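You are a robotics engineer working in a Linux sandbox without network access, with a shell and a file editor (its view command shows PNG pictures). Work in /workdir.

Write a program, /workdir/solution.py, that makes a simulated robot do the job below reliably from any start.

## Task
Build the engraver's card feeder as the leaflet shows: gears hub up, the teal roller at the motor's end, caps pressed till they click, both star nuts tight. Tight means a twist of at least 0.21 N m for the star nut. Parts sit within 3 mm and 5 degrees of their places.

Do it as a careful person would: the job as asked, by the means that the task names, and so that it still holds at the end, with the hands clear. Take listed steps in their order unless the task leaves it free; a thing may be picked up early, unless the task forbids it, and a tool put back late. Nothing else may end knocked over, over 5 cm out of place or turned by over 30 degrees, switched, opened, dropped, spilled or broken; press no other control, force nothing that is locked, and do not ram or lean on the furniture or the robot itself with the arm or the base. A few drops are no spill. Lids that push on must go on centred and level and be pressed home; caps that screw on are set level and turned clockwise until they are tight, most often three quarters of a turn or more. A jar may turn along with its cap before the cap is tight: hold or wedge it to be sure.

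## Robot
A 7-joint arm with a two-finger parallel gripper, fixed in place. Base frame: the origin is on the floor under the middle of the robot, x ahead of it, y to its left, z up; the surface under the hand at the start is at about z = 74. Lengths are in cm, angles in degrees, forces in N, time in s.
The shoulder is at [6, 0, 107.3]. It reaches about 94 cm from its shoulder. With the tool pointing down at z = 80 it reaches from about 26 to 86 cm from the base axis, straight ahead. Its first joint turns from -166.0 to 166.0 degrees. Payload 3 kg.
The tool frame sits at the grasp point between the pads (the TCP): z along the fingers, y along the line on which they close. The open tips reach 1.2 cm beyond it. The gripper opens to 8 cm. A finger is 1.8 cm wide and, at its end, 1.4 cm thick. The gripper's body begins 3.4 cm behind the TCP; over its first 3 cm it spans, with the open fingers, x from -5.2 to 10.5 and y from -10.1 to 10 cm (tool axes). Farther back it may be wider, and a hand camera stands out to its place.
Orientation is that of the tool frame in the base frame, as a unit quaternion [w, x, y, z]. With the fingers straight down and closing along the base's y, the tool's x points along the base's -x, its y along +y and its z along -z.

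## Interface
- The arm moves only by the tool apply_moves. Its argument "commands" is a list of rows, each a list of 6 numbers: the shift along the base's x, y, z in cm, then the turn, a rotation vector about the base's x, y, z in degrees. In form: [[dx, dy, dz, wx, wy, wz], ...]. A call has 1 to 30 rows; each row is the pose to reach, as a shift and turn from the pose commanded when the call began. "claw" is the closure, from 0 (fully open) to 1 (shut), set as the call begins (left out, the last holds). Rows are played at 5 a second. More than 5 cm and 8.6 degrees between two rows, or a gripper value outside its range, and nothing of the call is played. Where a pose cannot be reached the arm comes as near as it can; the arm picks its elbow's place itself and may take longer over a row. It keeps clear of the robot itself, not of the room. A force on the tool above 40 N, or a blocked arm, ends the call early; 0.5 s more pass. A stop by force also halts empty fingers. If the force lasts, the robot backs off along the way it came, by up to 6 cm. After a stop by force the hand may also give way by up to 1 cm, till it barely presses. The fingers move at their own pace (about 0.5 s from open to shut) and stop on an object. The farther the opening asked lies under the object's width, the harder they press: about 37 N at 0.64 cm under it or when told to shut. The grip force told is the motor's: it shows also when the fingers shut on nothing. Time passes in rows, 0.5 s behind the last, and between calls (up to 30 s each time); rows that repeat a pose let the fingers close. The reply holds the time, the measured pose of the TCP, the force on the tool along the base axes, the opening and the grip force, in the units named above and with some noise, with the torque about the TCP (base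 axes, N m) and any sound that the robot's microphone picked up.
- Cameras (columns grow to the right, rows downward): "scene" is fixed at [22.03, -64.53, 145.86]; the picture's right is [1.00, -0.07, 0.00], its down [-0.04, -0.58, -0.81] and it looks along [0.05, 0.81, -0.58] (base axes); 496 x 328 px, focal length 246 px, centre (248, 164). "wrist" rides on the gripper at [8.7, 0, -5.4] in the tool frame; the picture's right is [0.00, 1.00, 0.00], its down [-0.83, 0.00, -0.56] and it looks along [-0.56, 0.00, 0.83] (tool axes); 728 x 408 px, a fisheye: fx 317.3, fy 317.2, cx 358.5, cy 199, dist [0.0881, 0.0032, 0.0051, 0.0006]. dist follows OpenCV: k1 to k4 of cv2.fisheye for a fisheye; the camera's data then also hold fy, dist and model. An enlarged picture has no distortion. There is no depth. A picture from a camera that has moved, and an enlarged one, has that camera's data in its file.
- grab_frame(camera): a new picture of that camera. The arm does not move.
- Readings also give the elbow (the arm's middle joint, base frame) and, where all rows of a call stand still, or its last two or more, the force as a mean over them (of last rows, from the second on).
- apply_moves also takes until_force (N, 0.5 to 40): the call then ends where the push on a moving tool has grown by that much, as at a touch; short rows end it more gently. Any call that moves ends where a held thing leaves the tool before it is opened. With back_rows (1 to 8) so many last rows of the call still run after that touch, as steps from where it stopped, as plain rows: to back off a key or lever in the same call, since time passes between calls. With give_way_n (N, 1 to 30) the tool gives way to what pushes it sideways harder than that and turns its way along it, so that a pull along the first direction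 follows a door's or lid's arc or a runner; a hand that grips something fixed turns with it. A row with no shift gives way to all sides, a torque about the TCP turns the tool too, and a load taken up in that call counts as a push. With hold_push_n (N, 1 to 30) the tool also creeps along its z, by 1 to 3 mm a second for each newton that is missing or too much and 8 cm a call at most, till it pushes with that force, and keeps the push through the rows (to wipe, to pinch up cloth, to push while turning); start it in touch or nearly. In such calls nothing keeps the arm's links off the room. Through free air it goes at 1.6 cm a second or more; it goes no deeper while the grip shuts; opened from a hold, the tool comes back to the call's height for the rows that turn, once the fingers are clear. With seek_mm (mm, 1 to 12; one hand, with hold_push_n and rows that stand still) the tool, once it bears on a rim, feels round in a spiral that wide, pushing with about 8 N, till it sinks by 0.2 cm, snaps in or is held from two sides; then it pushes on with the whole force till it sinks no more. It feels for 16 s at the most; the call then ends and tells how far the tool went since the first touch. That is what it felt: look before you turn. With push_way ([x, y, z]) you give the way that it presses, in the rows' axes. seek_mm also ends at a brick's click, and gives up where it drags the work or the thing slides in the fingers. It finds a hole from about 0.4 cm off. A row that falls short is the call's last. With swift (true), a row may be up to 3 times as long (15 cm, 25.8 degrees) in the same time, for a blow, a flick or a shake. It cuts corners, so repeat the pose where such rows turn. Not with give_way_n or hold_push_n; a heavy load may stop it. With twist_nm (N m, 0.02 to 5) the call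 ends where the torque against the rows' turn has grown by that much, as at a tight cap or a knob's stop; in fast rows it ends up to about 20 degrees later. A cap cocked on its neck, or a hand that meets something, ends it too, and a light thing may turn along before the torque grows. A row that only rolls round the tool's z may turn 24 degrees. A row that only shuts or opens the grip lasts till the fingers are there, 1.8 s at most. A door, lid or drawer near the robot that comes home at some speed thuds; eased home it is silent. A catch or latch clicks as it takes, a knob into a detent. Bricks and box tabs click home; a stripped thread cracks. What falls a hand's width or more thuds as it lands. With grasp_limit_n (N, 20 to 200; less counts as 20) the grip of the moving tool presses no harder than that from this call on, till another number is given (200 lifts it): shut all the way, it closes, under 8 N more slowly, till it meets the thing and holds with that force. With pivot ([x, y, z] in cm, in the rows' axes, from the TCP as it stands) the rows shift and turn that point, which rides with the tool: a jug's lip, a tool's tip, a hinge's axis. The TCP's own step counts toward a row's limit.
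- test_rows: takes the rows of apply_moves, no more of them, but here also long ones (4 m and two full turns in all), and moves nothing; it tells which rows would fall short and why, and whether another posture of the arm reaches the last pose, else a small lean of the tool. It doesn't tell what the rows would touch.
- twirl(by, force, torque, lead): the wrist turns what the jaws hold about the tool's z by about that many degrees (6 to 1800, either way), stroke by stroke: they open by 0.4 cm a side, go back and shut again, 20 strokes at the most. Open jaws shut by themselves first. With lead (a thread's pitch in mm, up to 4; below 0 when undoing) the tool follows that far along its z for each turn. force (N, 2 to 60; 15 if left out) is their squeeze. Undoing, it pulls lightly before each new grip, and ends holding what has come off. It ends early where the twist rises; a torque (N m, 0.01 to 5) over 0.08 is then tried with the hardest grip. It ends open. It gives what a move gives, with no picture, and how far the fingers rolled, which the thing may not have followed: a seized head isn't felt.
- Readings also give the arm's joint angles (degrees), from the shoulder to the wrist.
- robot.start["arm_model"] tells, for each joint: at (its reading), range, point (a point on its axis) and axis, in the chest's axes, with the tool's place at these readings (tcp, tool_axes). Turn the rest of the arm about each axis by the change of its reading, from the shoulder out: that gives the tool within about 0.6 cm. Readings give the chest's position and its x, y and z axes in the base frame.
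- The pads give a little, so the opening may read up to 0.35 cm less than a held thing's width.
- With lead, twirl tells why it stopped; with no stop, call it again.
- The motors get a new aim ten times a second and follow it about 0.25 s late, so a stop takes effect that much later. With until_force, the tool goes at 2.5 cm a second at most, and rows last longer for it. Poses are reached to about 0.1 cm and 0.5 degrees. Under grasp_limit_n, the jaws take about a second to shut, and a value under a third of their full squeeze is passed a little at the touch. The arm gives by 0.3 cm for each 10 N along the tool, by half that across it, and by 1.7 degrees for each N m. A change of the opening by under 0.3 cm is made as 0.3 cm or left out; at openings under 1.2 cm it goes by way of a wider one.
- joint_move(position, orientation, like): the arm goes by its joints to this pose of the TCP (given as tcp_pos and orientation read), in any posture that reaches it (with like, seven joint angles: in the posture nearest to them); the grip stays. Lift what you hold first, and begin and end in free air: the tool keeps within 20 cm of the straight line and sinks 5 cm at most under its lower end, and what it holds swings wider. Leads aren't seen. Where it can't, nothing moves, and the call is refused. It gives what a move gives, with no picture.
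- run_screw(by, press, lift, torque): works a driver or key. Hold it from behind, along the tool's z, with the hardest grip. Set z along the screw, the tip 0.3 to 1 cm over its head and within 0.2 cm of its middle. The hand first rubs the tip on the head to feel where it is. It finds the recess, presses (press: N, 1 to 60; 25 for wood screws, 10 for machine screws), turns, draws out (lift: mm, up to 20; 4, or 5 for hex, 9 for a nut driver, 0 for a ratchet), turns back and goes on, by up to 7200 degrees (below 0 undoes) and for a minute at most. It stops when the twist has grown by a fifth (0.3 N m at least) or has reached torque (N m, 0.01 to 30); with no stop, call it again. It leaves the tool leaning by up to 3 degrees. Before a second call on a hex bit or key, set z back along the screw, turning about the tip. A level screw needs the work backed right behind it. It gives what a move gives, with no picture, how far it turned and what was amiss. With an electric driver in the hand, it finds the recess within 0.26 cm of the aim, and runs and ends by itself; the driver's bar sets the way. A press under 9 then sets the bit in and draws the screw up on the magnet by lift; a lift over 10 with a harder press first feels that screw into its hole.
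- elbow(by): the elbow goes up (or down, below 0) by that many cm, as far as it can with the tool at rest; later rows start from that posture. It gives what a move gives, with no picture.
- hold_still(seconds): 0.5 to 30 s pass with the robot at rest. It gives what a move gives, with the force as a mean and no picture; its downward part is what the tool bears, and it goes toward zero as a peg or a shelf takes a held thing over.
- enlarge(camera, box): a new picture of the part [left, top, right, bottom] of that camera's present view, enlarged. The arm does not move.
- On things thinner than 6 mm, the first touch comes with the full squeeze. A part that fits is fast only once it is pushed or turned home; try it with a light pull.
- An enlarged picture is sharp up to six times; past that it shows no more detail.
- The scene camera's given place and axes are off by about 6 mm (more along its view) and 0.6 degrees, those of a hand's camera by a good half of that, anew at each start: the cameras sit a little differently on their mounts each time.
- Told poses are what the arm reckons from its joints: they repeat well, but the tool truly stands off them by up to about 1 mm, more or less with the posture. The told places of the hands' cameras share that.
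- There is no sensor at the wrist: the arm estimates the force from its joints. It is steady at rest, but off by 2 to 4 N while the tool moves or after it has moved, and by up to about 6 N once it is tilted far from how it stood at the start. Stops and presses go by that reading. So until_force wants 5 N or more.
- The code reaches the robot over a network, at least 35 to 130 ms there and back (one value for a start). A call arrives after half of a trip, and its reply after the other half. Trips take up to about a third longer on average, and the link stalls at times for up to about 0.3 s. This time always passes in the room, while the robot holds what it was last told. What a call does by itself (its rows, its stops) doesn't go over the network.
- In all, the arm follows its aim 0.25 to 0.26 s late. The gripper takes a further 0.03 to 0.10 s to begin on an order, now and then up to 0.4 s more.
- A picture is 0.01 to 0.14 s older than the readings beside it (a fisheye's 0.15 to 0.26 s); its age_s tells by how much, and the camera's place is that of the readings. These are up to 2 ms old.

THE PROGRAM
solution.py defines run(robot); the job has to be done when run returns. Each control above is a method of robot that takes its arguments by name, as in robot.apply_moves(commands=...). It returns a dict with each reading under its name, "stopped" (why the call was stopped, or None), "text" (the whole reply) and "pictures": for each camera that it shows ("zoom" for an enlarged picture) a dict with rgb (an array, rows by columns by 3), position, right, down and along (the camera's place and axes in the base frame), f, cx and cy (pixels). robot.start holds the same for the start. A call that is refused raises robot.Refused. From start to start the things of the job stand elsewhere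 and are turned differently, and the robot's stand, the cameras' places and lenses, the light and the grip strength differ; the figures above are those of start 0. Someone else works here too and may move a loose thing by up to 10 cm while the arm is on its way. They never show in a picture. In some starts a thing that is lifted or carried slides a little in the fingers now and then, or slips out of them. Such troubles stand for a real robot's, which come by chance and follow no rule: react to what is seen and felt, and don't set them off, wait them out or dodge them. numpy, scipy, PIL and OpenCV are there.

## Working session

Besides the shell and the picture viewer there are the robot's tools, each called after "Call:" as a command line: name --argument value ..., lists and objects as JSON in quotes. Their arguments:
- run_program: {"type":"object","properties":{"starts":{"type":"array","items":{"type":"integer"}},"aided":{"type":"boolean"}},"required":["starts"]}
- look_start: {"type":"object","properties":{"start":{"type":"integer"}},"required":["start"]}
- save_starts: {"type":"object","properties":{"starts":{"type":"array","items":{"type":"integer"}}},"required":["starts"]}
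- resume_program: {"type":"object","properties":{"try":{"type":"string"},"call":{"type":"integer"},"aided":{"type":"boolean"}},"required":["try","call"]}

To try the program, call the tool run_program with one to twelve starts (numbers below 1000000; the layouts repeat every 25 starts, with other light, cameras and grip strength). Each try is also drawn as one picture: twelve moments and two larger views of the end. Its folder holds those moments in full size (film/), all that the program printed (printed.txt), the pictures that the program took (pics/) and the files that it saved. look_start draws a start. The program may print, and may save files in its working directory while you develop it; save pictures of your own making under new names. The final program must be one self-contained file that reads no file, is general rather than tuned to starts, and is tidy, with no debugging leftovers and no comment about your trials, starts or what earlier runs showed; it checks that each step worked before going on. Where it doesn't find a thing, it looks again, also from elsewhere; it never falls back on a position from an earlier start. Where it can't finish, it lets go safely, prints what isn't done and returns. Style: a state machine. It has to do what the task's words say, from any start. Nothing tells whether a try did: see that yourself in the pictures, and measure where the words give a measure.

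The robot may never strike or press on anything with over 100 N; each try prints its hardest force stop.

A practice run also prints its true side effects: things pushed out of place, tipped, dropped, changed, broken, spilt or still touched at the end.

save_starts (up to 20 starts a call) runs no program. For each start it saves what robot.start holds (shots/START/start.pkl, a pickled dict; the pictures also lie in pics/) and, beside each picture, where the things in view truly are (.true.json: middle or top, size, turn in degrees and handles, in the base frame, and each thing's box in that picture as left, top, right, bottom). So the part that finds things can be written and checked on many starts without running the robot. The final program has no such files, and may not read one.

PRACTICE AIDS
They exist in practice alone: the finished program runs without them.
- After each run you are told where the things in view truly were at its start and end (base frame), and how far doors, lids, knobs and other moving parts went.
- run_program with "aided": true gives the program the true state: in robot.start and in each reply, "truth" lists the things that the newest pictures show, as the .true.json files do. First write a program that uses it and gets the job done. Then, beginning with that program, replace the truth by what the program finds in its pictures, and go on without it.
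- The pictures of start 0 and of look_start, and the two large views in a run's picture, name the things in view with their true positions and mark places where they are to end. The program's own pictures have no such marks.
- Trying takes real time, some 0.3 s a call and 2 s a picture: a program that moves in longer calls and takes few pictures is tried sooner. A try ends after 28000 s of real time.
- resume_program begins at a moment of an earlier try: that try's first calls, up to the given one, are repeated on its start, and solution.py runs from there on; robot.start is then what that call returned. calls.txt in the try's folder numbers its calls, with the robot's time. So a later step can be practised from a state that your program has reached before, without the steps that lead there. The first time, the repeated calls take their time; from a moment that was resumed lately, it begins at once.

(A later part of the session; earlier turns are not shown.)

View /workdir/tmp/a.png

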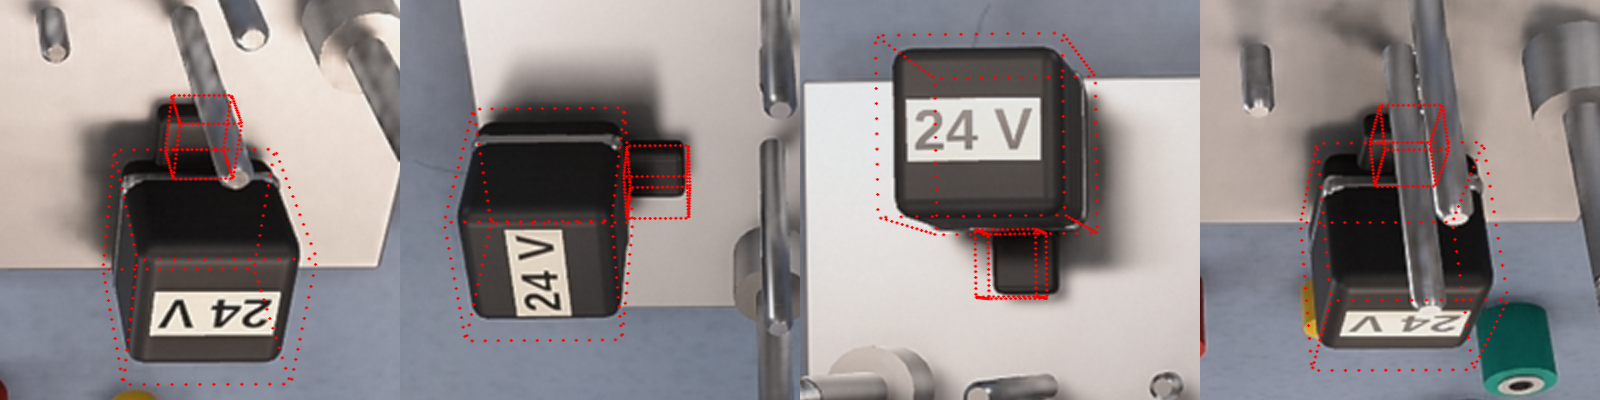

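```bash
cd /workdir && ls -la . src tmp runs
```

```text
.:
total 44
drwxr-xr-x  8 agent agent 4096 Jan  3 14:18 .
drwxr-xr-x 22 root  root  4096 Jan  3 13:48 ..
drwxr-xr-x  2 agent agent 4096 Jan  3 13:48 pics
drwxr-xr-x 15 agent agent 4096 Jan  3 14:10 runs
drwxr-xr-x 27 agent agent 4096 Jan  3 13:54 shots
-rw-r--r--  1 agent agent 2719 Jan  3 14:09 solution.py
drwxr-xr-x  2 agent agent 4096 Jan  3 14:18 src
drwxr-xr-x  3 agent agent 4096 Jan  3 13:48 start0
drwxr-xr-x  2 agent agent 4096 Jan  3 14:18 tmp

runs:
total 60
drwxr-xr-x 15 agent agent 4096 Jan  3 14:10 .
drwxr-xr-x  8 agent agent 4096 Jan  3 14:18 ..
drwxr-xr-x  3 agent agent 4096 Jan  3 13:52 002_start1
drwxr-xr-x  4 agent agent 4096 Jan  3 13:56 004_start0
drwxr-xr-x  4 agent agent 4096 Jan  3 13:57 005_start0
drwxr-xr-x  4 agent agent 4096 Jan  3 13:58 006_start16
drwxr-xr-x  4 agent agent 4096 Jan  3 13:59 007_start0
drwxr-xr-x  4 agent agent 4096 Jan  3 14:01 008_start0
drwxr-xr-x  4 agent agent 4096 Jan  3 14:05 009_start0
drwxr-xr-x  4 agent agent 4096 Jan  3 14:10 010_start12
drwxr-xr-x  4 agent agent 4096 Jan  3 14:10 010_start14
drwxr-xr-x  4 agent agent 4096 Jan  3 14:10 010_start2
drwxr-xr-x  4 agent agent 4096 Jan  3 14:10 010_start22
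drwxr-xr-x  4 agent agent 4096 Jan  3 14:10 010_start8
drwxr-xr-x  4 agent agent 4096 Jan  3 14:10 010_start9

src:
total 36
drwxr-xr-x 2 agent agent  4096 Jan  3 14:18 .
drwxr-xr-x 8 agent agent  4096 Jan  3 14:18 ..
-rw-r--r-- 1 agent agent 10952 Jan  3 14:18 a_geom.py
-rw-r--r-- 1 agent agent 15959 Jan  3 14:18 b_vision.py

tmp:
total 16776
drwxr-xr-x 2 agent agent    4096 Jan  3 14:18 .
drwxr-xr-x 8 agent agent    4096 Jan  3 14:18 ..
-rw-r--r-- 1 agent agent  762956 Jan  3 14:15 a.png
-rw-r--r-- 1 agent agent 1463731 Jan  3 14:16 b.png
-rw-r--r-- 1 agent agent    1996 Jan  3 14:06 ba.py
-rw-r--r-- 1 agent agent     663 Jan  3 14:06 ba2.py
-rw-r--r-- 1 agent agent 2524136 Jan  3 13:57 l1.png
-rw-r--r-- 1 agent agent 2417150 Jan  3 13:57 l2.png
-rw-r--r-- 1 agent agent 1051771 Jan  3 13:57 l3.png
-rw-r--r-- 1 agent agent    2250 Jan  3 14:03 lib.py
-rw-r--r-- 1 agent agent     722 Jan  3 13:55 ls.py
-rw-r--r-- 1 agent agent 3533107 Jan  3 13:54 m_scene.png
-rw-r--r-- 1 agent agent 5349675 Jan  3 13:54 m_wrist.png
-rw-r--r-- 1 agent agent    3797 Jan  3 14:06 meas.py
-rw-r--r-- 1 agent agent    2949 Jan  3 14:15 misc.py
-rw-r--r-- 1 agent agent     670 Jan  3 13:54 mont.py
-rw-r--r-- 1 agent agent    2589 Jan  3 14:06 par.pkl
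-rw-r--r-- 1 agent agent    2639 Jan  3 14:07 par2.pkl
-rw-r--r-- 1 agent agent    4220 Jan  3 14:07 parts.py
-rw-r--r-- 1 agent agent    2219 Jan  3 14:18 t_survey.py
```

```bash
cd /workdir && cat src/a_geom.py
```

```text
"""Builds the engraver's card feeder in the order of its leaflet.

All seeing is done with the wrist camera: colours tell roughly where things are, and models of the
parts fitted to the edges of enlarged pictures tell exactly. Lengths are in cm, angles in degrees.
"""
from dataclasses import dataclass, field

import cv2
import numpy as np
from scipy.optimize import least_squares
from scipy.spatial.transform import Rotation

TABLE_Z = 74.0


# ---------------------------------------------------------------- poses (4 x 4 matrices)

def pose(place=(0, 0, 0), turn=(0, 0, 0)):
    matrix = np.eye(4)
    matrix[:3, :3] = Rotation.from_rotvec(np.array(turn, float), degrees=True).as_matrix()
    matrix[:3, 3] = place
    return matrix


def upright(place, yaw=0.0):
    return pose(place, (0, 0, yaw))


def shifted(matrix, shift):
    return pose(shift) @ matrix


def raised(matrix, height):
    return shifted(matrix, (0, 0, height))


def inverse(matrix):
    return np.linalg.inv(matrix)


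def mapped(matrix, points):
    return np.asarray(points, float) @ matrix[:3, :3].T + matrix[:3, 3]


def place_of(matrix):
    return matrix[:3, 3].copy()


def turn_of(matrix):
    return Rotation.from_matrix(matrix[:3, :3]).as_rotvec(degrees=True)


def yaw_of(matrix):
    return np.degrees(np.arctan2(matrix[1, 0], matrix[0, 0]))


def lean_of(matrix):
    return np.degrees(np.arccos(np.clip(matrix[2, 2], -1, 1)))


def apart(first, second):
    """Distance between the origins of two poses, seen from above."""
    return np.linalg.norm(first[:2, 3] - second[:2, 3])


def wrapped(angle, period=360.0):
    return (angle + period / 2) % period - period / 2


def unit(vectors):
    return vectors / (np.linalg.norm(vectors, axis=-1, keepdims=True) + 1e-12)


# ---------------------------------------------------------------- solids and their edges

def slab_span(origin, rays, low, high):
    rays = np.where(np.abs(rays) < 1e-9, 1e-9, rays)
    first, second = (low - origin) / rays, (high - origin) / rays
    return np.minimum(first, second), np.maximum(first, second)


@dataclass(frozen=True)
class Box:
    low: tuple
    high: tuple

    def span(self, origin, rays):
        """Where rays enter and leave the solid, in multiples of their length."""
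        enter, leave = slab_span(origin, rays, np.array(self.low), np.array(self.high))
        return enter.max(1), leave.min(1)

    def distance(self, points):
        beyond = np.maximum(np.array(self.low) - points, points - np.array(self.high))
        return np.linalg.norm(np.maximum(beyond, 0), axis=-1) + np.minimum(beyond.max(-1), 0)

    def skin(self):
        ticks = [np.linspace(a, b, int(np.ceil((b - a) / 0.6)) + 1) for a, b in zip(self.low, self.high)]
        points = np.stack(np.meshgrid(*ticks), -1).reshape(-1, 3)
        return points[self.distance(points) > -1e-6]


@dataclass(frozen=True)
class Cylinder:
    radius: float
    bottom: float
    top: float
    x: float = 0.0
    y: float = 0.0

    def span(self, origin, rays):
        offset = origin[:2] - (self.x, self.y)
        square = (rays[:, :2] ** 2).sum(1) + 1e-12
        middle = -(rays[:, :2] @ offset) / square
        half = np.sqrt(np.maximum(middle ** 2 - (offset @ offset - self.radius ** 2) / square, 0))
        enter, leave = slab_span(origin[2], rays[:, 2], self.bottom, self.top)
        return np.maximum(enter, middle - half), np.minimum(leave, middle + half)

    def skin(self):
        heights = np.linspace(self.bottom, self.top, int(np.ceil((self.top - self.bottom) / 0.6)) + 1)
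        count = int(6 + 10 * self.radius)
        return np.concatenate([ring(self.radius, z, self.x, self.y, count)[0] for z in heights])

    def sides(self, eye):
        """The two straight edges of the outline as it is seen from the eye."""
        away = eye[:2] - (self.x, self.y)
        spread = np.arccos(min(1.0, self.radius / (np.linalg.norm(away) + 1e-9)))
        edges = []
        for angle in np.arctan2(away[1], away[0]) + np.array([-spread, spread]):
            x, y = self.x + self.radius * np.cos(angle), self.y + self.radius * np.sin(angle)
            edges.append(line((x, y, self.bottom), (x, y, self.top), 0.25))
        return edges


def ring(radius, z, x=0.0, y=0.0, count=36):
    """Points on a level circle and the tangents there."""
    angle = np.arange(count) * 2 * np.pi / count
    return (np.c_[x + radius * np.cos(angle), y + radius * np.sin(angle), np.full(count, z)],
            np.c_[-np.sin(angle), np.cos(angle), np.zeros(count)])


def line(start, end, spacing=0.4):
    start, way = np.array(start, float), np.subtract(end, start)
    count = max(2, int(np.linalg.norm(way) / spacing))
    return start + np.outer((np.arange(count) + 0.5) / count, way), np.tile(unit(way), (count, 1))


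def outline(corners, z, spacing=0.4):
    return [line((*a, z), (*b, z), spacing) for a, b in zip(corners, np.roll(corners, -1, 0))]


def rectangle(half_x, half_y, z):
    return outline([(-half_x, -half_y), (half_x, -half_y), (half_x, half_y), (-half_x, half_y)], z)


def hidden(eye, points, solids):
    """Which of the points lie behind one of the solids."""
    rays = points - eye
    length = np.linalg.norm(rays, axis=1)
    behind = np.zeros(len(points), bool)
    for solid in solids:
        enter, leave = solid.span(eye, rays)
        behind |= (np.minimum(leave, 1) - np.maximum(enter, 0)) * length > 0.05
    return behind


@dataclass(eq=False)
class Shape:
    """A kind of thing. Its origin is the middle of its underside; a loose part's bore runs along z."""
    name: str
    colour: str
    height: float
    width: float                 # between the jaws
    solids: list
    creases: list                # edges that are the same from wherever they are seen
    rounds: list = field(default_factory=list)
    grip_z: float = 0.0          # height of the finger tips over the underside when it is gripped
    period: float = 0.0          # turn about z after which it looks the same; 0 if it is round

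    def edges(self, eye):
        pieces = self.creases + [side for cylinder in self.rounds for side in cylinder.sides(eye)]
        return np.concatenate([p[0] for p in pieces]), np.concatenate([p[1] for p in pieces])

    def skin(self):
        return np.concatenate([solid.skin() for solid in self.solids])


@dataclass(eq=False)
class Thing:
    shape: Shape
    pose: np.ndarray
    score: float = 1.0

    def skin(self):
        return mapped(self.pose, self.shape.skin())

    def middle(self):
        return mapped(self.pose, (0, 0, self.shape.height / 2))


# ---------------------------------------------------------------- the kit

def gear(name, colour, radius):
    solids = [Cylinder(radius, 0, 0.9), Cylinder(0.7, 0.9, 1.3)]
    creases = [ring(0.343, 1.3), ring(0.7, 1.3, count=48), ring(0.7, 0.9, count=24), ring(0.343, 0)]
    return Shape(name, colour, 1.3, 2 * radius, solids, creases, grip_z=0.25)


def roller(name, colour, radius, core):
    tyre = Cylinder(radius, 0.1, 2.1)
    creases = [ring(r, z) for r, z in ((0.343, 0), (core, 0), (radius, 0.1), (radius, 2.1), (core, 2.2), (0.343, 2.2))]
    return Shape(name, colour, 2.2, 2 * radius, [tyre, Cylinder(core, 0, 2.2)], creases, [tyre], 0.8)


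def star_nut():
    profile = ((-22, 1.32), (-8, 1.59), (0, 1.604), (8, 1.59), (22, 1.32), (30, 1.305))
    corners = [(r * np.cos(np.radians(lobe + a)), r * np.sin(np.radians(lobe + a)))
               for lobe in range(0, 360, 60) for a, r in profile]
    creases = outline(corners, 1.5) + [ring(0.433, 1.5)]
    return Shape("star nut", "dark", 1.5, 3.0, [Cylinder(1.55, 0, 1.5)], creases, grip_z=0.5, period=60)


def plate(name, colour, half_width, height, holes, period):
    creases = rectangle(10.195, half_width, height) + [ring(r, height, x, y, 20) for x, y, r in holes]
    solid = Box((-10.2, -half_width, 0), (10.2, half_width, height))
    return Shape(name, colour, height, 2 * half_width, [solid], creases, grip_z=-0.25, period=period)


BACK_ROW, FRONT_ROW = -0.68, -3.28
SHAFTS, IDLER_PINS, POSTS = (-5.6, 0.0, 5.6), (-2.8, 2.8), (-9.0, 9.0)    # the motor's end comes first
BACK_TOP, FRONT_TOP, IDLER_TOP, POST_TOP = 6.95, 6.57, 2.7, 8.05
MOTOR = Box((-7.6, 2.7, 1.2), (-4.1, 6.2, 4.55))


def chassis_shape():
    pins = [Cylinder(0.3, 1.2, top, x, y) for xs, y, top in
            ((SHAFTS, BACK_ROW, BACK_TOP), (SHAFTS, FRONT_ROW, FRONT_TOP), (IDLER_PINS, BACK_ROW, IDLER_TOP)) for x in xs]
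    pins += [Cylinder(0.397, 2.8, POST_TOP, x, BACK_ROW) for x in POSTS]
    collars = [Cylinder(0.945, 1.2, 2.8, x, BACK_ROW) for x in POSTS]
    solids = [Box((-10.9, -6.16, 0), (10.9, 6.16, 1.2)), MOTOR, Box((-6.6, 1.3, 1.2), (-5.2, 2.7, 2.3))]
    creases = rectangle(10.93, 6.19, 1.23) + [ring(p.radius - 0.105, p.top, p.x, p.y, 10) for p in pins]
    rounds = [Cylinder(p.radius, p.bottom + 0.3, p.top - 0.2, p.x, p.y) for p in pins]
    return Shape("chassis", "pale", POST_TOP, 12.5, solids + pins + collars, creases, rounds, period=360)


CHASSIS = chassis_shape()
DRIVE_GEAR = gear("drive gear", "pale", 1.55)
IDLER_GEAR = gear("idler gear", "green", 1.15)
DRIVE_ROLLER = roller("drive roller", "dark", 1.45, 1.07)
RED_ROLLER = roller("red roller", "red", 1.0, 0.62)
TEAL_ROLLER = roller("teal roller", "teal", 1.0, 0.62)
SLEEVE = Shape("spacer sleeve", "metal", 2.4, 1.6, [Cylinder(0.8, 0, 2.4)],
               [ring(r, z) for r in (0.453, 0.8) for z in (0, 2.4)], [Cylinder(0.8, 0, 2.4)], 1.0)
CAP = Shape("cap", "yellow", 1.4, 1.4, [Cylinder(0.7, 0, 1.2)],
            [ring(0.7, 0, count=48), ring(0.7, 1.2, count=48)], [Cylinder(0.7, 0, 1.2)], 0.35)
STAR_NUT = star_nut()
DECK = plate("deck", "navy", 2.74, 0.6, [(x, y, 0.385) for x in SHAFTS for y in (1.3, -1.3)]
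             + [(x, 1.3, 0.48) for x in POSTS], 360)
BAR = plate("bearing bar", "orange", 1.1, 0.8, [(x, 0, 0.365) for x in SHAFTS] + [(x, 0, 0.46) for x in POSTS], 180)
SMALL_PARTS = (DRIVE_GEAR, IDLER_GEAR, DRIVE_ROLLER, RED_ROLLER, TEAL_ROLLER, SLEEVE, CAP, STAR_NUT)
PLATES = (DECK, BAR)


@dataclass(eq=False)
class Job:
    """One part and its seat, in the frame of the chassis."""
    shape: Shape
    x: float
    y: float
    z: float
    pin_top: float


def leaflet_jobs():
    def row(shape, xs, y, z, pin_top):
        return [Job(shape, x, y, z, pin_top) for x in xs]

    return (row(DRIVE_GEAR, SHAFTS, BACK_ROW, 1.2, BACK_TOP)
            + row(IDLER_GEAR, IDLER_PINS, BACK_ROW, 1.2, IDLER_TOP)
            + row(DECK, [0], (BACK_ROW + FRONT_ROW) / 2, 2.8, POST_TOP)
            + row(DRIVE_ROLLER, SHAFTS, BACK_ROW, 3.4, BACK_TOP)
            + row(SLEEVE, POSTS, BACK_ROW, 3.4, POST_TOP)
            + row(TEAL_ROLLER, SHAFTS[:1], FRONT_ROW, 3.4, FRONT_TOP)
            + row(RED_ROLLER, SHAFTS[1:], FRONT_ROW, 3.4, FRONT_TOP)
            + row(CAP, SHAFTS, FRONT_ROW, 5.7, FRONT_TOP)
            + row(BAR, [0], BACK_ROW, 5.8, POST_TOP)
            + row(STAR_NUT, POSTS, BACK_ROW, 6.6, POST_TOP))
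```

```bash
cd /workdir && cat src/b_vision.py
```

```text
# ---------------------------------------------------------------- pictures and model fitting

def camera_pose(picture):
    axes = np.array([picture["right"], picture["down"], picture["along"]], float).T
    return pose(picture["position"], Rotation.from_matrix(axes).as_rotvec(degrees=True))


class View:
    """An enlarged wrist picture, where it was taken from, and the things known to stand in the way."""

    def __init__(self, picture, mount_error=np.eye(4), screens=()):
        self.rgb = np.ascontiguousarray(picture["rgb"])
        self.smooth = cv2.GaussianBlur(self.rgb.astype(np.float32), (0, 0), 0.9)
        self.focal, self.centre = picture["f"], np.array([picture["cx"], picture["cy"]])
        self.told = camera_pose(picture)
        self.pose = self.told @ mount_error
        self.screens = list(screens)

    def pixels(self, points):
        local = mapped(inverse(self.pose), points)
        return self.centre + self.focal * local[..., :2] / np.maximum(local[..., 2:], 0.1)

    def inside(self, pixels, margin=4):
        return ((pixels > margin) & (pixels < np.array(self.rgb.shape[1::-1]) - 1 - margin)).all(-1)

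    def sees(self, points):
        seen = self.inside(self.pixels(points))
        for thing in self.screens:
            back = inverse(thing.pose)
            seen &= ~hidden(mapped(back, place_of(self.pose)), mapped(back, points), thing.shape.solids)
        return seen

    def scale(self, point):
        """Pixels per cm at this point."""
        return self.focal / max(1.0, mapped(inverse(self.pose), point)[2])

    def edges(self, shape, at):
        """The edge points that would show if the shape stood there, with tangents, in its own frame."""
        eye = mapped(inverse(at), place_of(self.pose))
        points, tangents = shape.edges(eye)
        seen = ~hidden(eye, points, shape.solids) & self.sees(mapped(at, points))
        return points[seen], tangents[seen]

    def normals(self, at, points, tangents):
        pixels = self.pixels(mapped(at, points))
        along = unit(self.pixels(mapped(at, points + 0.01 * tangents)) - pixels)
        return pixels, np.stack([-along[..., 1], along[..., 0]], -1)

    def find_edges(self, pixels, normals, reach):
        """How far along each normal the most likely edge lies, and how distinct it is (0 to 1)."""
        steps = np.arange(-reach - 1, reach + 1.01, 0.5)
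        along = np.c_[normals[:, 1], -normals[:, 0]]
        profile = 0
        for aside in (-1.5, 0, 1.5):
            spots = ((pixels + aside * along)[:, None] + steps[:, None] * normals[:, None]).astype(np.float32)
            profile = profile + cv2.remap(self.smooth, spots, None, cv2.INTER_CUBIC, borderMode=cv2.BORDER_REPLICATE) / 3
        slope = np.linalg.norm(profile[:, 2:] - profile[:, :-2], axis=2)
        before, here, after, steps = slope[:, :-2], slope[:, 1:-1], slope[:, 2:], steps[2:-2]
        merit = np.sqrt(here) * (here > before) * (here >= after) * np.exp(-(steps / reach) ** 2)
        best = np.arange(len(pixels)), merit.argmax(1)
        bend = np.minimum(before[best] - 2 * here[best] + after[best], -1e-6)
        offset = steps[best[1]] + np.clip(0.25 * (before[best] - after[best]) / bend, -0.5, 0.5)
        return offset, np.clip((here[best] - 1.5) / 4, 0, 1) * (merit[best] > 0)

    def best_of(self, shape, candidates, blur):
        """The candidate pose whose edges lie best on those of the picture blurred by so many cm."""
        sigma = max(0.8, blur * self.scale(place_of(candidates[0])))
        image = cv2.GaussianBlur(self.smooth, (0, 0), sigma)
        slopes = [cv2.Sobel(image, -1, *order) * (sigma / 8) for order in ((1, 0), (0, 1))]
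        outlines, merits = {}, []
        for at in candidates:
            key = np.round(at[:3, :3], 3).tobytes()
            if key not in outlines:
                points, tangents = self.edges(shape, at)
                outlines[key] = points, self.normals(at, points, tangents)[1]
            points, normals = outlines[key]
            pixels = self.pixels(mapped(at, points))
            column, row = np.clip(np.round(pixels), 0, np.array(image.shape[1::-1]) - 1).astype(int).T
            across = np.linalg.norm(slopes[0][row, column] * normals[:, :1] + slopes[1][row, column] * normals[:, 1:], axis=1)
            merits.append((np.sqrt(across) * self.inside(pixels)).sum() / max(len(points), 30))
        return candidates[int(np.argmax(merits))]

    def fit(self, shape, start, spread, reach=0.2):
        """Moves the shape from start onto the picture's edges, which are sought within reach (cm).

        spread tells how far it may shift along and turn about its own axes. The score of the
        result is the share of its edges that were found in their places.
        """
        at, score = start, 0.0
        stiffness = np.diag(1 / np.array(spread, float) ** 2)
        widest = max(3.0, reach * self.scale(place_of(start)))
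        for window in list(np.geomspace(widest, 3, 5)) + [3, 3]:
            points, tangents = self.edges(shape, at)
            if len(points) < 20:
                return Thing(shape, start, 0.0)
            pixels, normals = self.normals(at, points, tangents)
            offset, weight = self.find_edges(pixels, normals, window)
            score = float(np.mean(weight * (np.abs(offset) < 1.2)))
            nudges = [at @ pose(step[:3], step[3:]) for step in 0.01 * np.eye(6)]
            effect = np.array([((self.pixels(mapped(n, points)) - pixels) * normals).sum(1) / 0.01 for n in nudges])
            so_far = inverse(start) @ at
            pull = stiffness @ np.r_[place_of(so_far), turn_of(so_far)]
            step = np.zeros(6)
            for _ in range(8):
                trust = weight / (1 + ((offset - step @ effect) / max(0.4, window / 4)) ** 2)
                step = np.linalg.solve((effect * trust) @ effect.T + stiffness, (effect * trust) @ offset - pull)
            at = at @ pose(step[:3], step[3:])
        return Thing(shape, at, score)


def grid(first, second, step):
    """Pairs of offsets out to the two given distances, the nearest to zero first."""
    ticks = [np.arange(-int(reach / step), int(reach / step) + 1) * step for reach in (first, second)]
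    return sorted(((a, b) for a in ticks[0] for b in ticks[1]), key=lambda pair: np.hypot(*pair))


def solve_mount_error(views, fits):
    """The camera's error on its mount that makes the chassis stand still and level in all the views."""
    seen = [inverse(view.pose) @ thing.pose for view, thing in zip(views, fits)]

    def misfit(values):
        mount, chassis = pose(values[:3], values[3:6]), fits[0].pose @ pose(values[6:9], values[9:])
        errors = [inverse(chassis) @ view.told @ mount @ local for view, local in zip(views, seen)]
        return np.concatenate([np.r_[place_of(e) / 0.03, turn_of(e) / 0.07] for e in errors]
                              + [values[:6] / 0.35, np.degrees(chassis[:2, 2]) / 0.1, [(chassis[2, 3] - TABLE_Z) / 0.1]])

    values = least_squares(misfit, np.zeros(12), loss="soft_l1", f_scale=2.0).x
    return pose(values[:3], values[3:6]), fits[0].pose @ pose(values[6:9], values[9:])


# ---------------------------------------------------------------- finding things by their colours

HUES = {"red": (350, 371), "orange": (11, 28), "yellow": (35, 58), "green": (85, 148), "teal": (148, 190), "navy": (205, 250)}


def colour_masks(rgb, table):
    """Which pixels have each of the kit's colours, judged against the colour of the table."""
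    rgb = cv2.GaussianBlur(rgb.astype(np.float32), (0, 0), 0.7) + 2
    hue, saturation, value = cv2.split(cv2.cvtColor(rgb / 257, cv2.COLOR_RGB2HSV))
    masks = {name: ((hue - low) % 360 < high - low) & (saturation > (0.3 if name == "green" else 0.47)) & (value > 0.12)
             for name, (low, high) in HUES.items()}
    plain = ~np.any(list(masks.values()), 0)
    brightness = rgb[..., 1] / table[1]
    blueness = np.log(rgb[..., 2] / rgb[..., 0]) - np.log(table[2] / table[0])
    masks["dark"] = plain & (brightness < 0.62) & ((blueness < -0.15) | (brightness < 0.3))
    masks["table"] = plain & ~masks["dark"] & (blueness > -0.24) & (brightness < 1.55)
    masks["pale"] = plain & ~masks["dark"] & ~masks["table"]
    return masks


def table_colour(views):
    """The median colour of the grey-blue that fills much of the pictures, or None."""
    pixels = np.concatenate([view.rgb[::6, ::6].reshape(-1, 3) for view in views])
    hue, saturation, value = cv2.cvtColor(pixels[None].astype(np.float32) / 255, cv2.COLOR_RGB2HSV)[0].T
    chosen = (hue > 190) & (hue < 240) & (saturation > 0.12) & (saturation < 0.47) & (value > 0.25)
    return np.median(pixels[chosen], 0) if chosen.sum() > 300 else None


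class TopView:
    """Pictures redrawn as a plan of the level plane at height z, with a mask for each colour."""

    def __init__(self, views, table, middle, half, cell, z):
        self.cell, self.z = cell, z
        self.origin = np.array(middle[:2], float) - half
        ticks = np.arange(0, 2 * half, cell)
        points = np.stack(np.broadcast_arrays(self.origin[0] + ticks, self.origin[1] + ticks[:, None], z), -1)
        self.rgb = np.zeros(points.shape, np.uint8)
        nearest = np.full(points.shape[:2], np.inf)
        for view in views:
            coarse = points[::4, ::4]
            seen = view.sees(coarse.reshape(-1, 3)).reshape(coarse.shape[:2]).astype(np.uint8)
            seen = cv2.resize(cv2.erode(seen, np.ones((3, 3))), None, fx=4, fy=4, interpolation=cv2.INTER_NEAREST)
            pixels = view.pixels(points).astype(np.float32)
            off_centre = np.abs(pixels[..., 0] - view.centre[0])
            better = (seen[:len(ticks), :len(ticks)] > 0) & (off_centre < nearest)
            image = cv2.GaussianBlur(view.rgb, (0, 0), max(0.3, 0.4 * cell * view.scale((*middle[:2], z))))
            self.rgb[better] = cv2.remap(image, pixels, None, cv2.INTER_LINEAR)[better]
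            nearest[better] = off_centre[better]
        self.seen = np.isfinite(nearest)
        self.rgb[~self.seen] = table
        self.masks = {name: mask & self.seen for name, mask in colour_masks(self.rgb, table).items()}
        small = cv2.resize(self.rgb, None, fx=cell / 0.6, fy=cell / 0.6, interpolation=cv2.INTER_AREA)
        ground = cv2.resize(cv2.medianBlur(small, 9), self.rgb.shape[1::-1]).astype(np.float32)
        self.masks["metal"] = np.abs(np.log((self.rgb + 2.0) / (ground + 2))).max(-1) > 0.2

    def place(self, row, column):
        return np.r_[self.origin + self.cell * np.array([column, row]), self.z]

    def spots(self, colour, radius):
        """Places where a patch of this colour and about this radius stands on the table."""
        def share(mask, inner, outer):
            ticks = np.arange(-int(outer / self.cell), int(outer / self.cell) + 1) * self.cell
            distance = np.hypot(ticks, ticks[:, None])
            kernel = ((distance >= inner) & (distance <= outer)).astype(np.float32)
            return cv2.filter2D(mask.astype(np.float32), -1, kernel / kernel.sum())

        mask = self.masks[colour]
        merit = share(mask, 0, radius + 0.2) - share(mask, radius + 0.8, radius + 1.6)
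        merit = cv2.GaussianBlur(merit, (0, 0), 0.3 / self.cell)
        on_table = share(self.masks["table"], radius + 0.8, radius + 2.5) > 0.3
        peaks = (merit == cv2.dilate(merit, np.ones((int(2 / self.cell) | 1,) * 2))) & (merit > 0.17) & on_table
        return [self.place(*peak) for peak in np.argwhere(peaks)]

    def match(self, patches, yaws):
        """Where a pattern of weighted patches (mask, rectangles, weight) fits best, and how well (up to 1)."""
        reach = max(np.hypot(max(abs(r[0]), abs(r[1])), max(abs(r[2]), abs(r[3]))) for _, rs, _ in patches for r in rs)
        ticks = np.arange(-int(reach / self.cell), int(reach / self.cell) + 1) * self.cell
        offsets = np.stack(np.broadcast_arrays(ticks, ticks[:, None], 0.0), -1)
        best = -np.inf, None
        for yaw in yaws:
            x, y, _ = np.moveaxis(mapped(upright((0, 0, 0), -yaw), offsets), -1, 0)
            merit = 0
            for mask, rectangles, weight in patches:
                kernel = np.any([(x >= x0) & (x <= x1) & (y >= y0) & (y <= y1) for x0, x1, y0, y1 in rectangles], 0)
                merit = merit + cv2.filter2D(mask.astype(np.float32), -1, (weight * kernel / kernel.sum()).astype(np.float32),
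                                             borderType=cv2.BORDER_CONSTANT)
            peak = np.unravel_index(merit.argmax(), merit.shape)
            if merit[peak] > best[0]:
                best = merit[peak], upright(self.place(*peak), yaw)
        return best[1], best[0] / sum(max(weight, 0) for _, _, weight in patches)


def border(half_x, half_y, gap, width):
    x0, y0, x1, y1 = half_x + gap, half_y + gap, half_x + gap + width, half_y + gap + width
    return [(-x1, -x0, -y1, y1), (x0, x1, -y1, y1), (-x1, x1, -y1, -y0), (-x1, x1, y0, y1)]


def match_finely(plan, patches, period=360):
    rough, _ = plan.match(patches, np.arange(0, period, 8))
    return plan.match(patches, yaw_of(rough) + np.arange(-5, 6, 1))


def spot_chassis(plan):
    solid = plan.seen & ~plan.masks["table"]
    motor = (MOTOR.low[0], MOTOR.high[0], MOTOR.low[1], MOTOR.high[1])
    patches = [(solid, [(-11, 11, -6.2, 6.2)], 1.0), (plan.masks["table"], border(11, 6.2, 0.2, 1.5), 1.0),
               (plan.masks["dark"], [motor], 0.3), (plan.masks["pale"], [(-2, 11, 2.5, 6.2)], 0.3)]
    at, merit = match_finely(plan, patches)
    return Thing(CHASSIS, raised(at, TABLE_Z - plan.z), merit) if merit > 0.6 else None


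def spot_plate(plan, shape, free):
    mask, half = plan.masks[shape.colour] & free, shape.width / 2
    at, merit = match_finely(plan, [(mask, [(-10.2, 10.2, -half, half)], 1.0), (mask, border(10.2, half, 0.2, 1.2), -1.0)], 180)
    return Thing(shape, raised(at, -shape.height), merit) if merit > 0.55 else None


def spot_leaflet(plan):
    """The middle of the leaflet's lower edge; its x axis points away from the robot, into the stand."""
    table = plan.masks["table"]
    patches = [(plan.masks["pale"], [(0, 3, -21, 21)], 1.0), (table, [(-2.5, -0.2, -21, 21)], 1.0),
               (table, [(-1, 2, -24, -21.5)], 0.3), (table, [(-1, 2, 21.5, 24)], 0.3)]
    at, merit = match_finely(plan, patches)
    return raised(at, TABLE_Z - plan.z) if merit > 0.68 else None


def colour_share(view, masks, thing):
    """How much of the side of the thing that faces the camera has the colour it should have."""
    if thing.shape.colour == "metal":
        return 1.0
    body = thing.shape.solids[0]
    points = np.concatenate([ring(0.85 * body.radius, z)[0] for z in (body.bottom, body.top)])
    pixels = view.pixels(mapped(thing.pose, points))
    column, row = pixels[view.inside(pixels)].astype(int).T
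    return float(np.mean(masks[thing.shape.colour][row, column])) if len(row) else 0.0


def fit_standing(view, shape, place, reach=1.0):
    """Fits a small part that stands upright on the table near this place."""
    for step, span in ((0.2, reach), (0.05, 0.15)):
        yaws = np.arange(0, shape.period, 10) if shape.period else [0]
        at = view.best_of(shape, [upright((place[0] + x, place[1] + y, TABLE_Z), yaw)
                                  for x, y in grid(span, span, step) for yaw in yaws], 0.6 * step)
        place = place_of(at)
    return view.fit(shape, at, (1, 1, 0.07, 0.1, 0.1, 10 if shape.period else 0.01), 0.08)


def find_small_parts(view, table, middle, half, free):
    plan = TopView([view], table, middle, half, 0.15, TABLE_Z + 1.2)
    masks = colour_masks(view.rgb, table)
    found = []
    for shape in SMALL_PARTS:
        for spot in plan.spots(shape.colour, shape.width / 2):
            if free(spot):
                thing = fit_standing(view, shape, spot)
                thing.score *= min(1.0, colour_share(view, masks, thing) / 0.6)
                found.append(thing)
    return found
```

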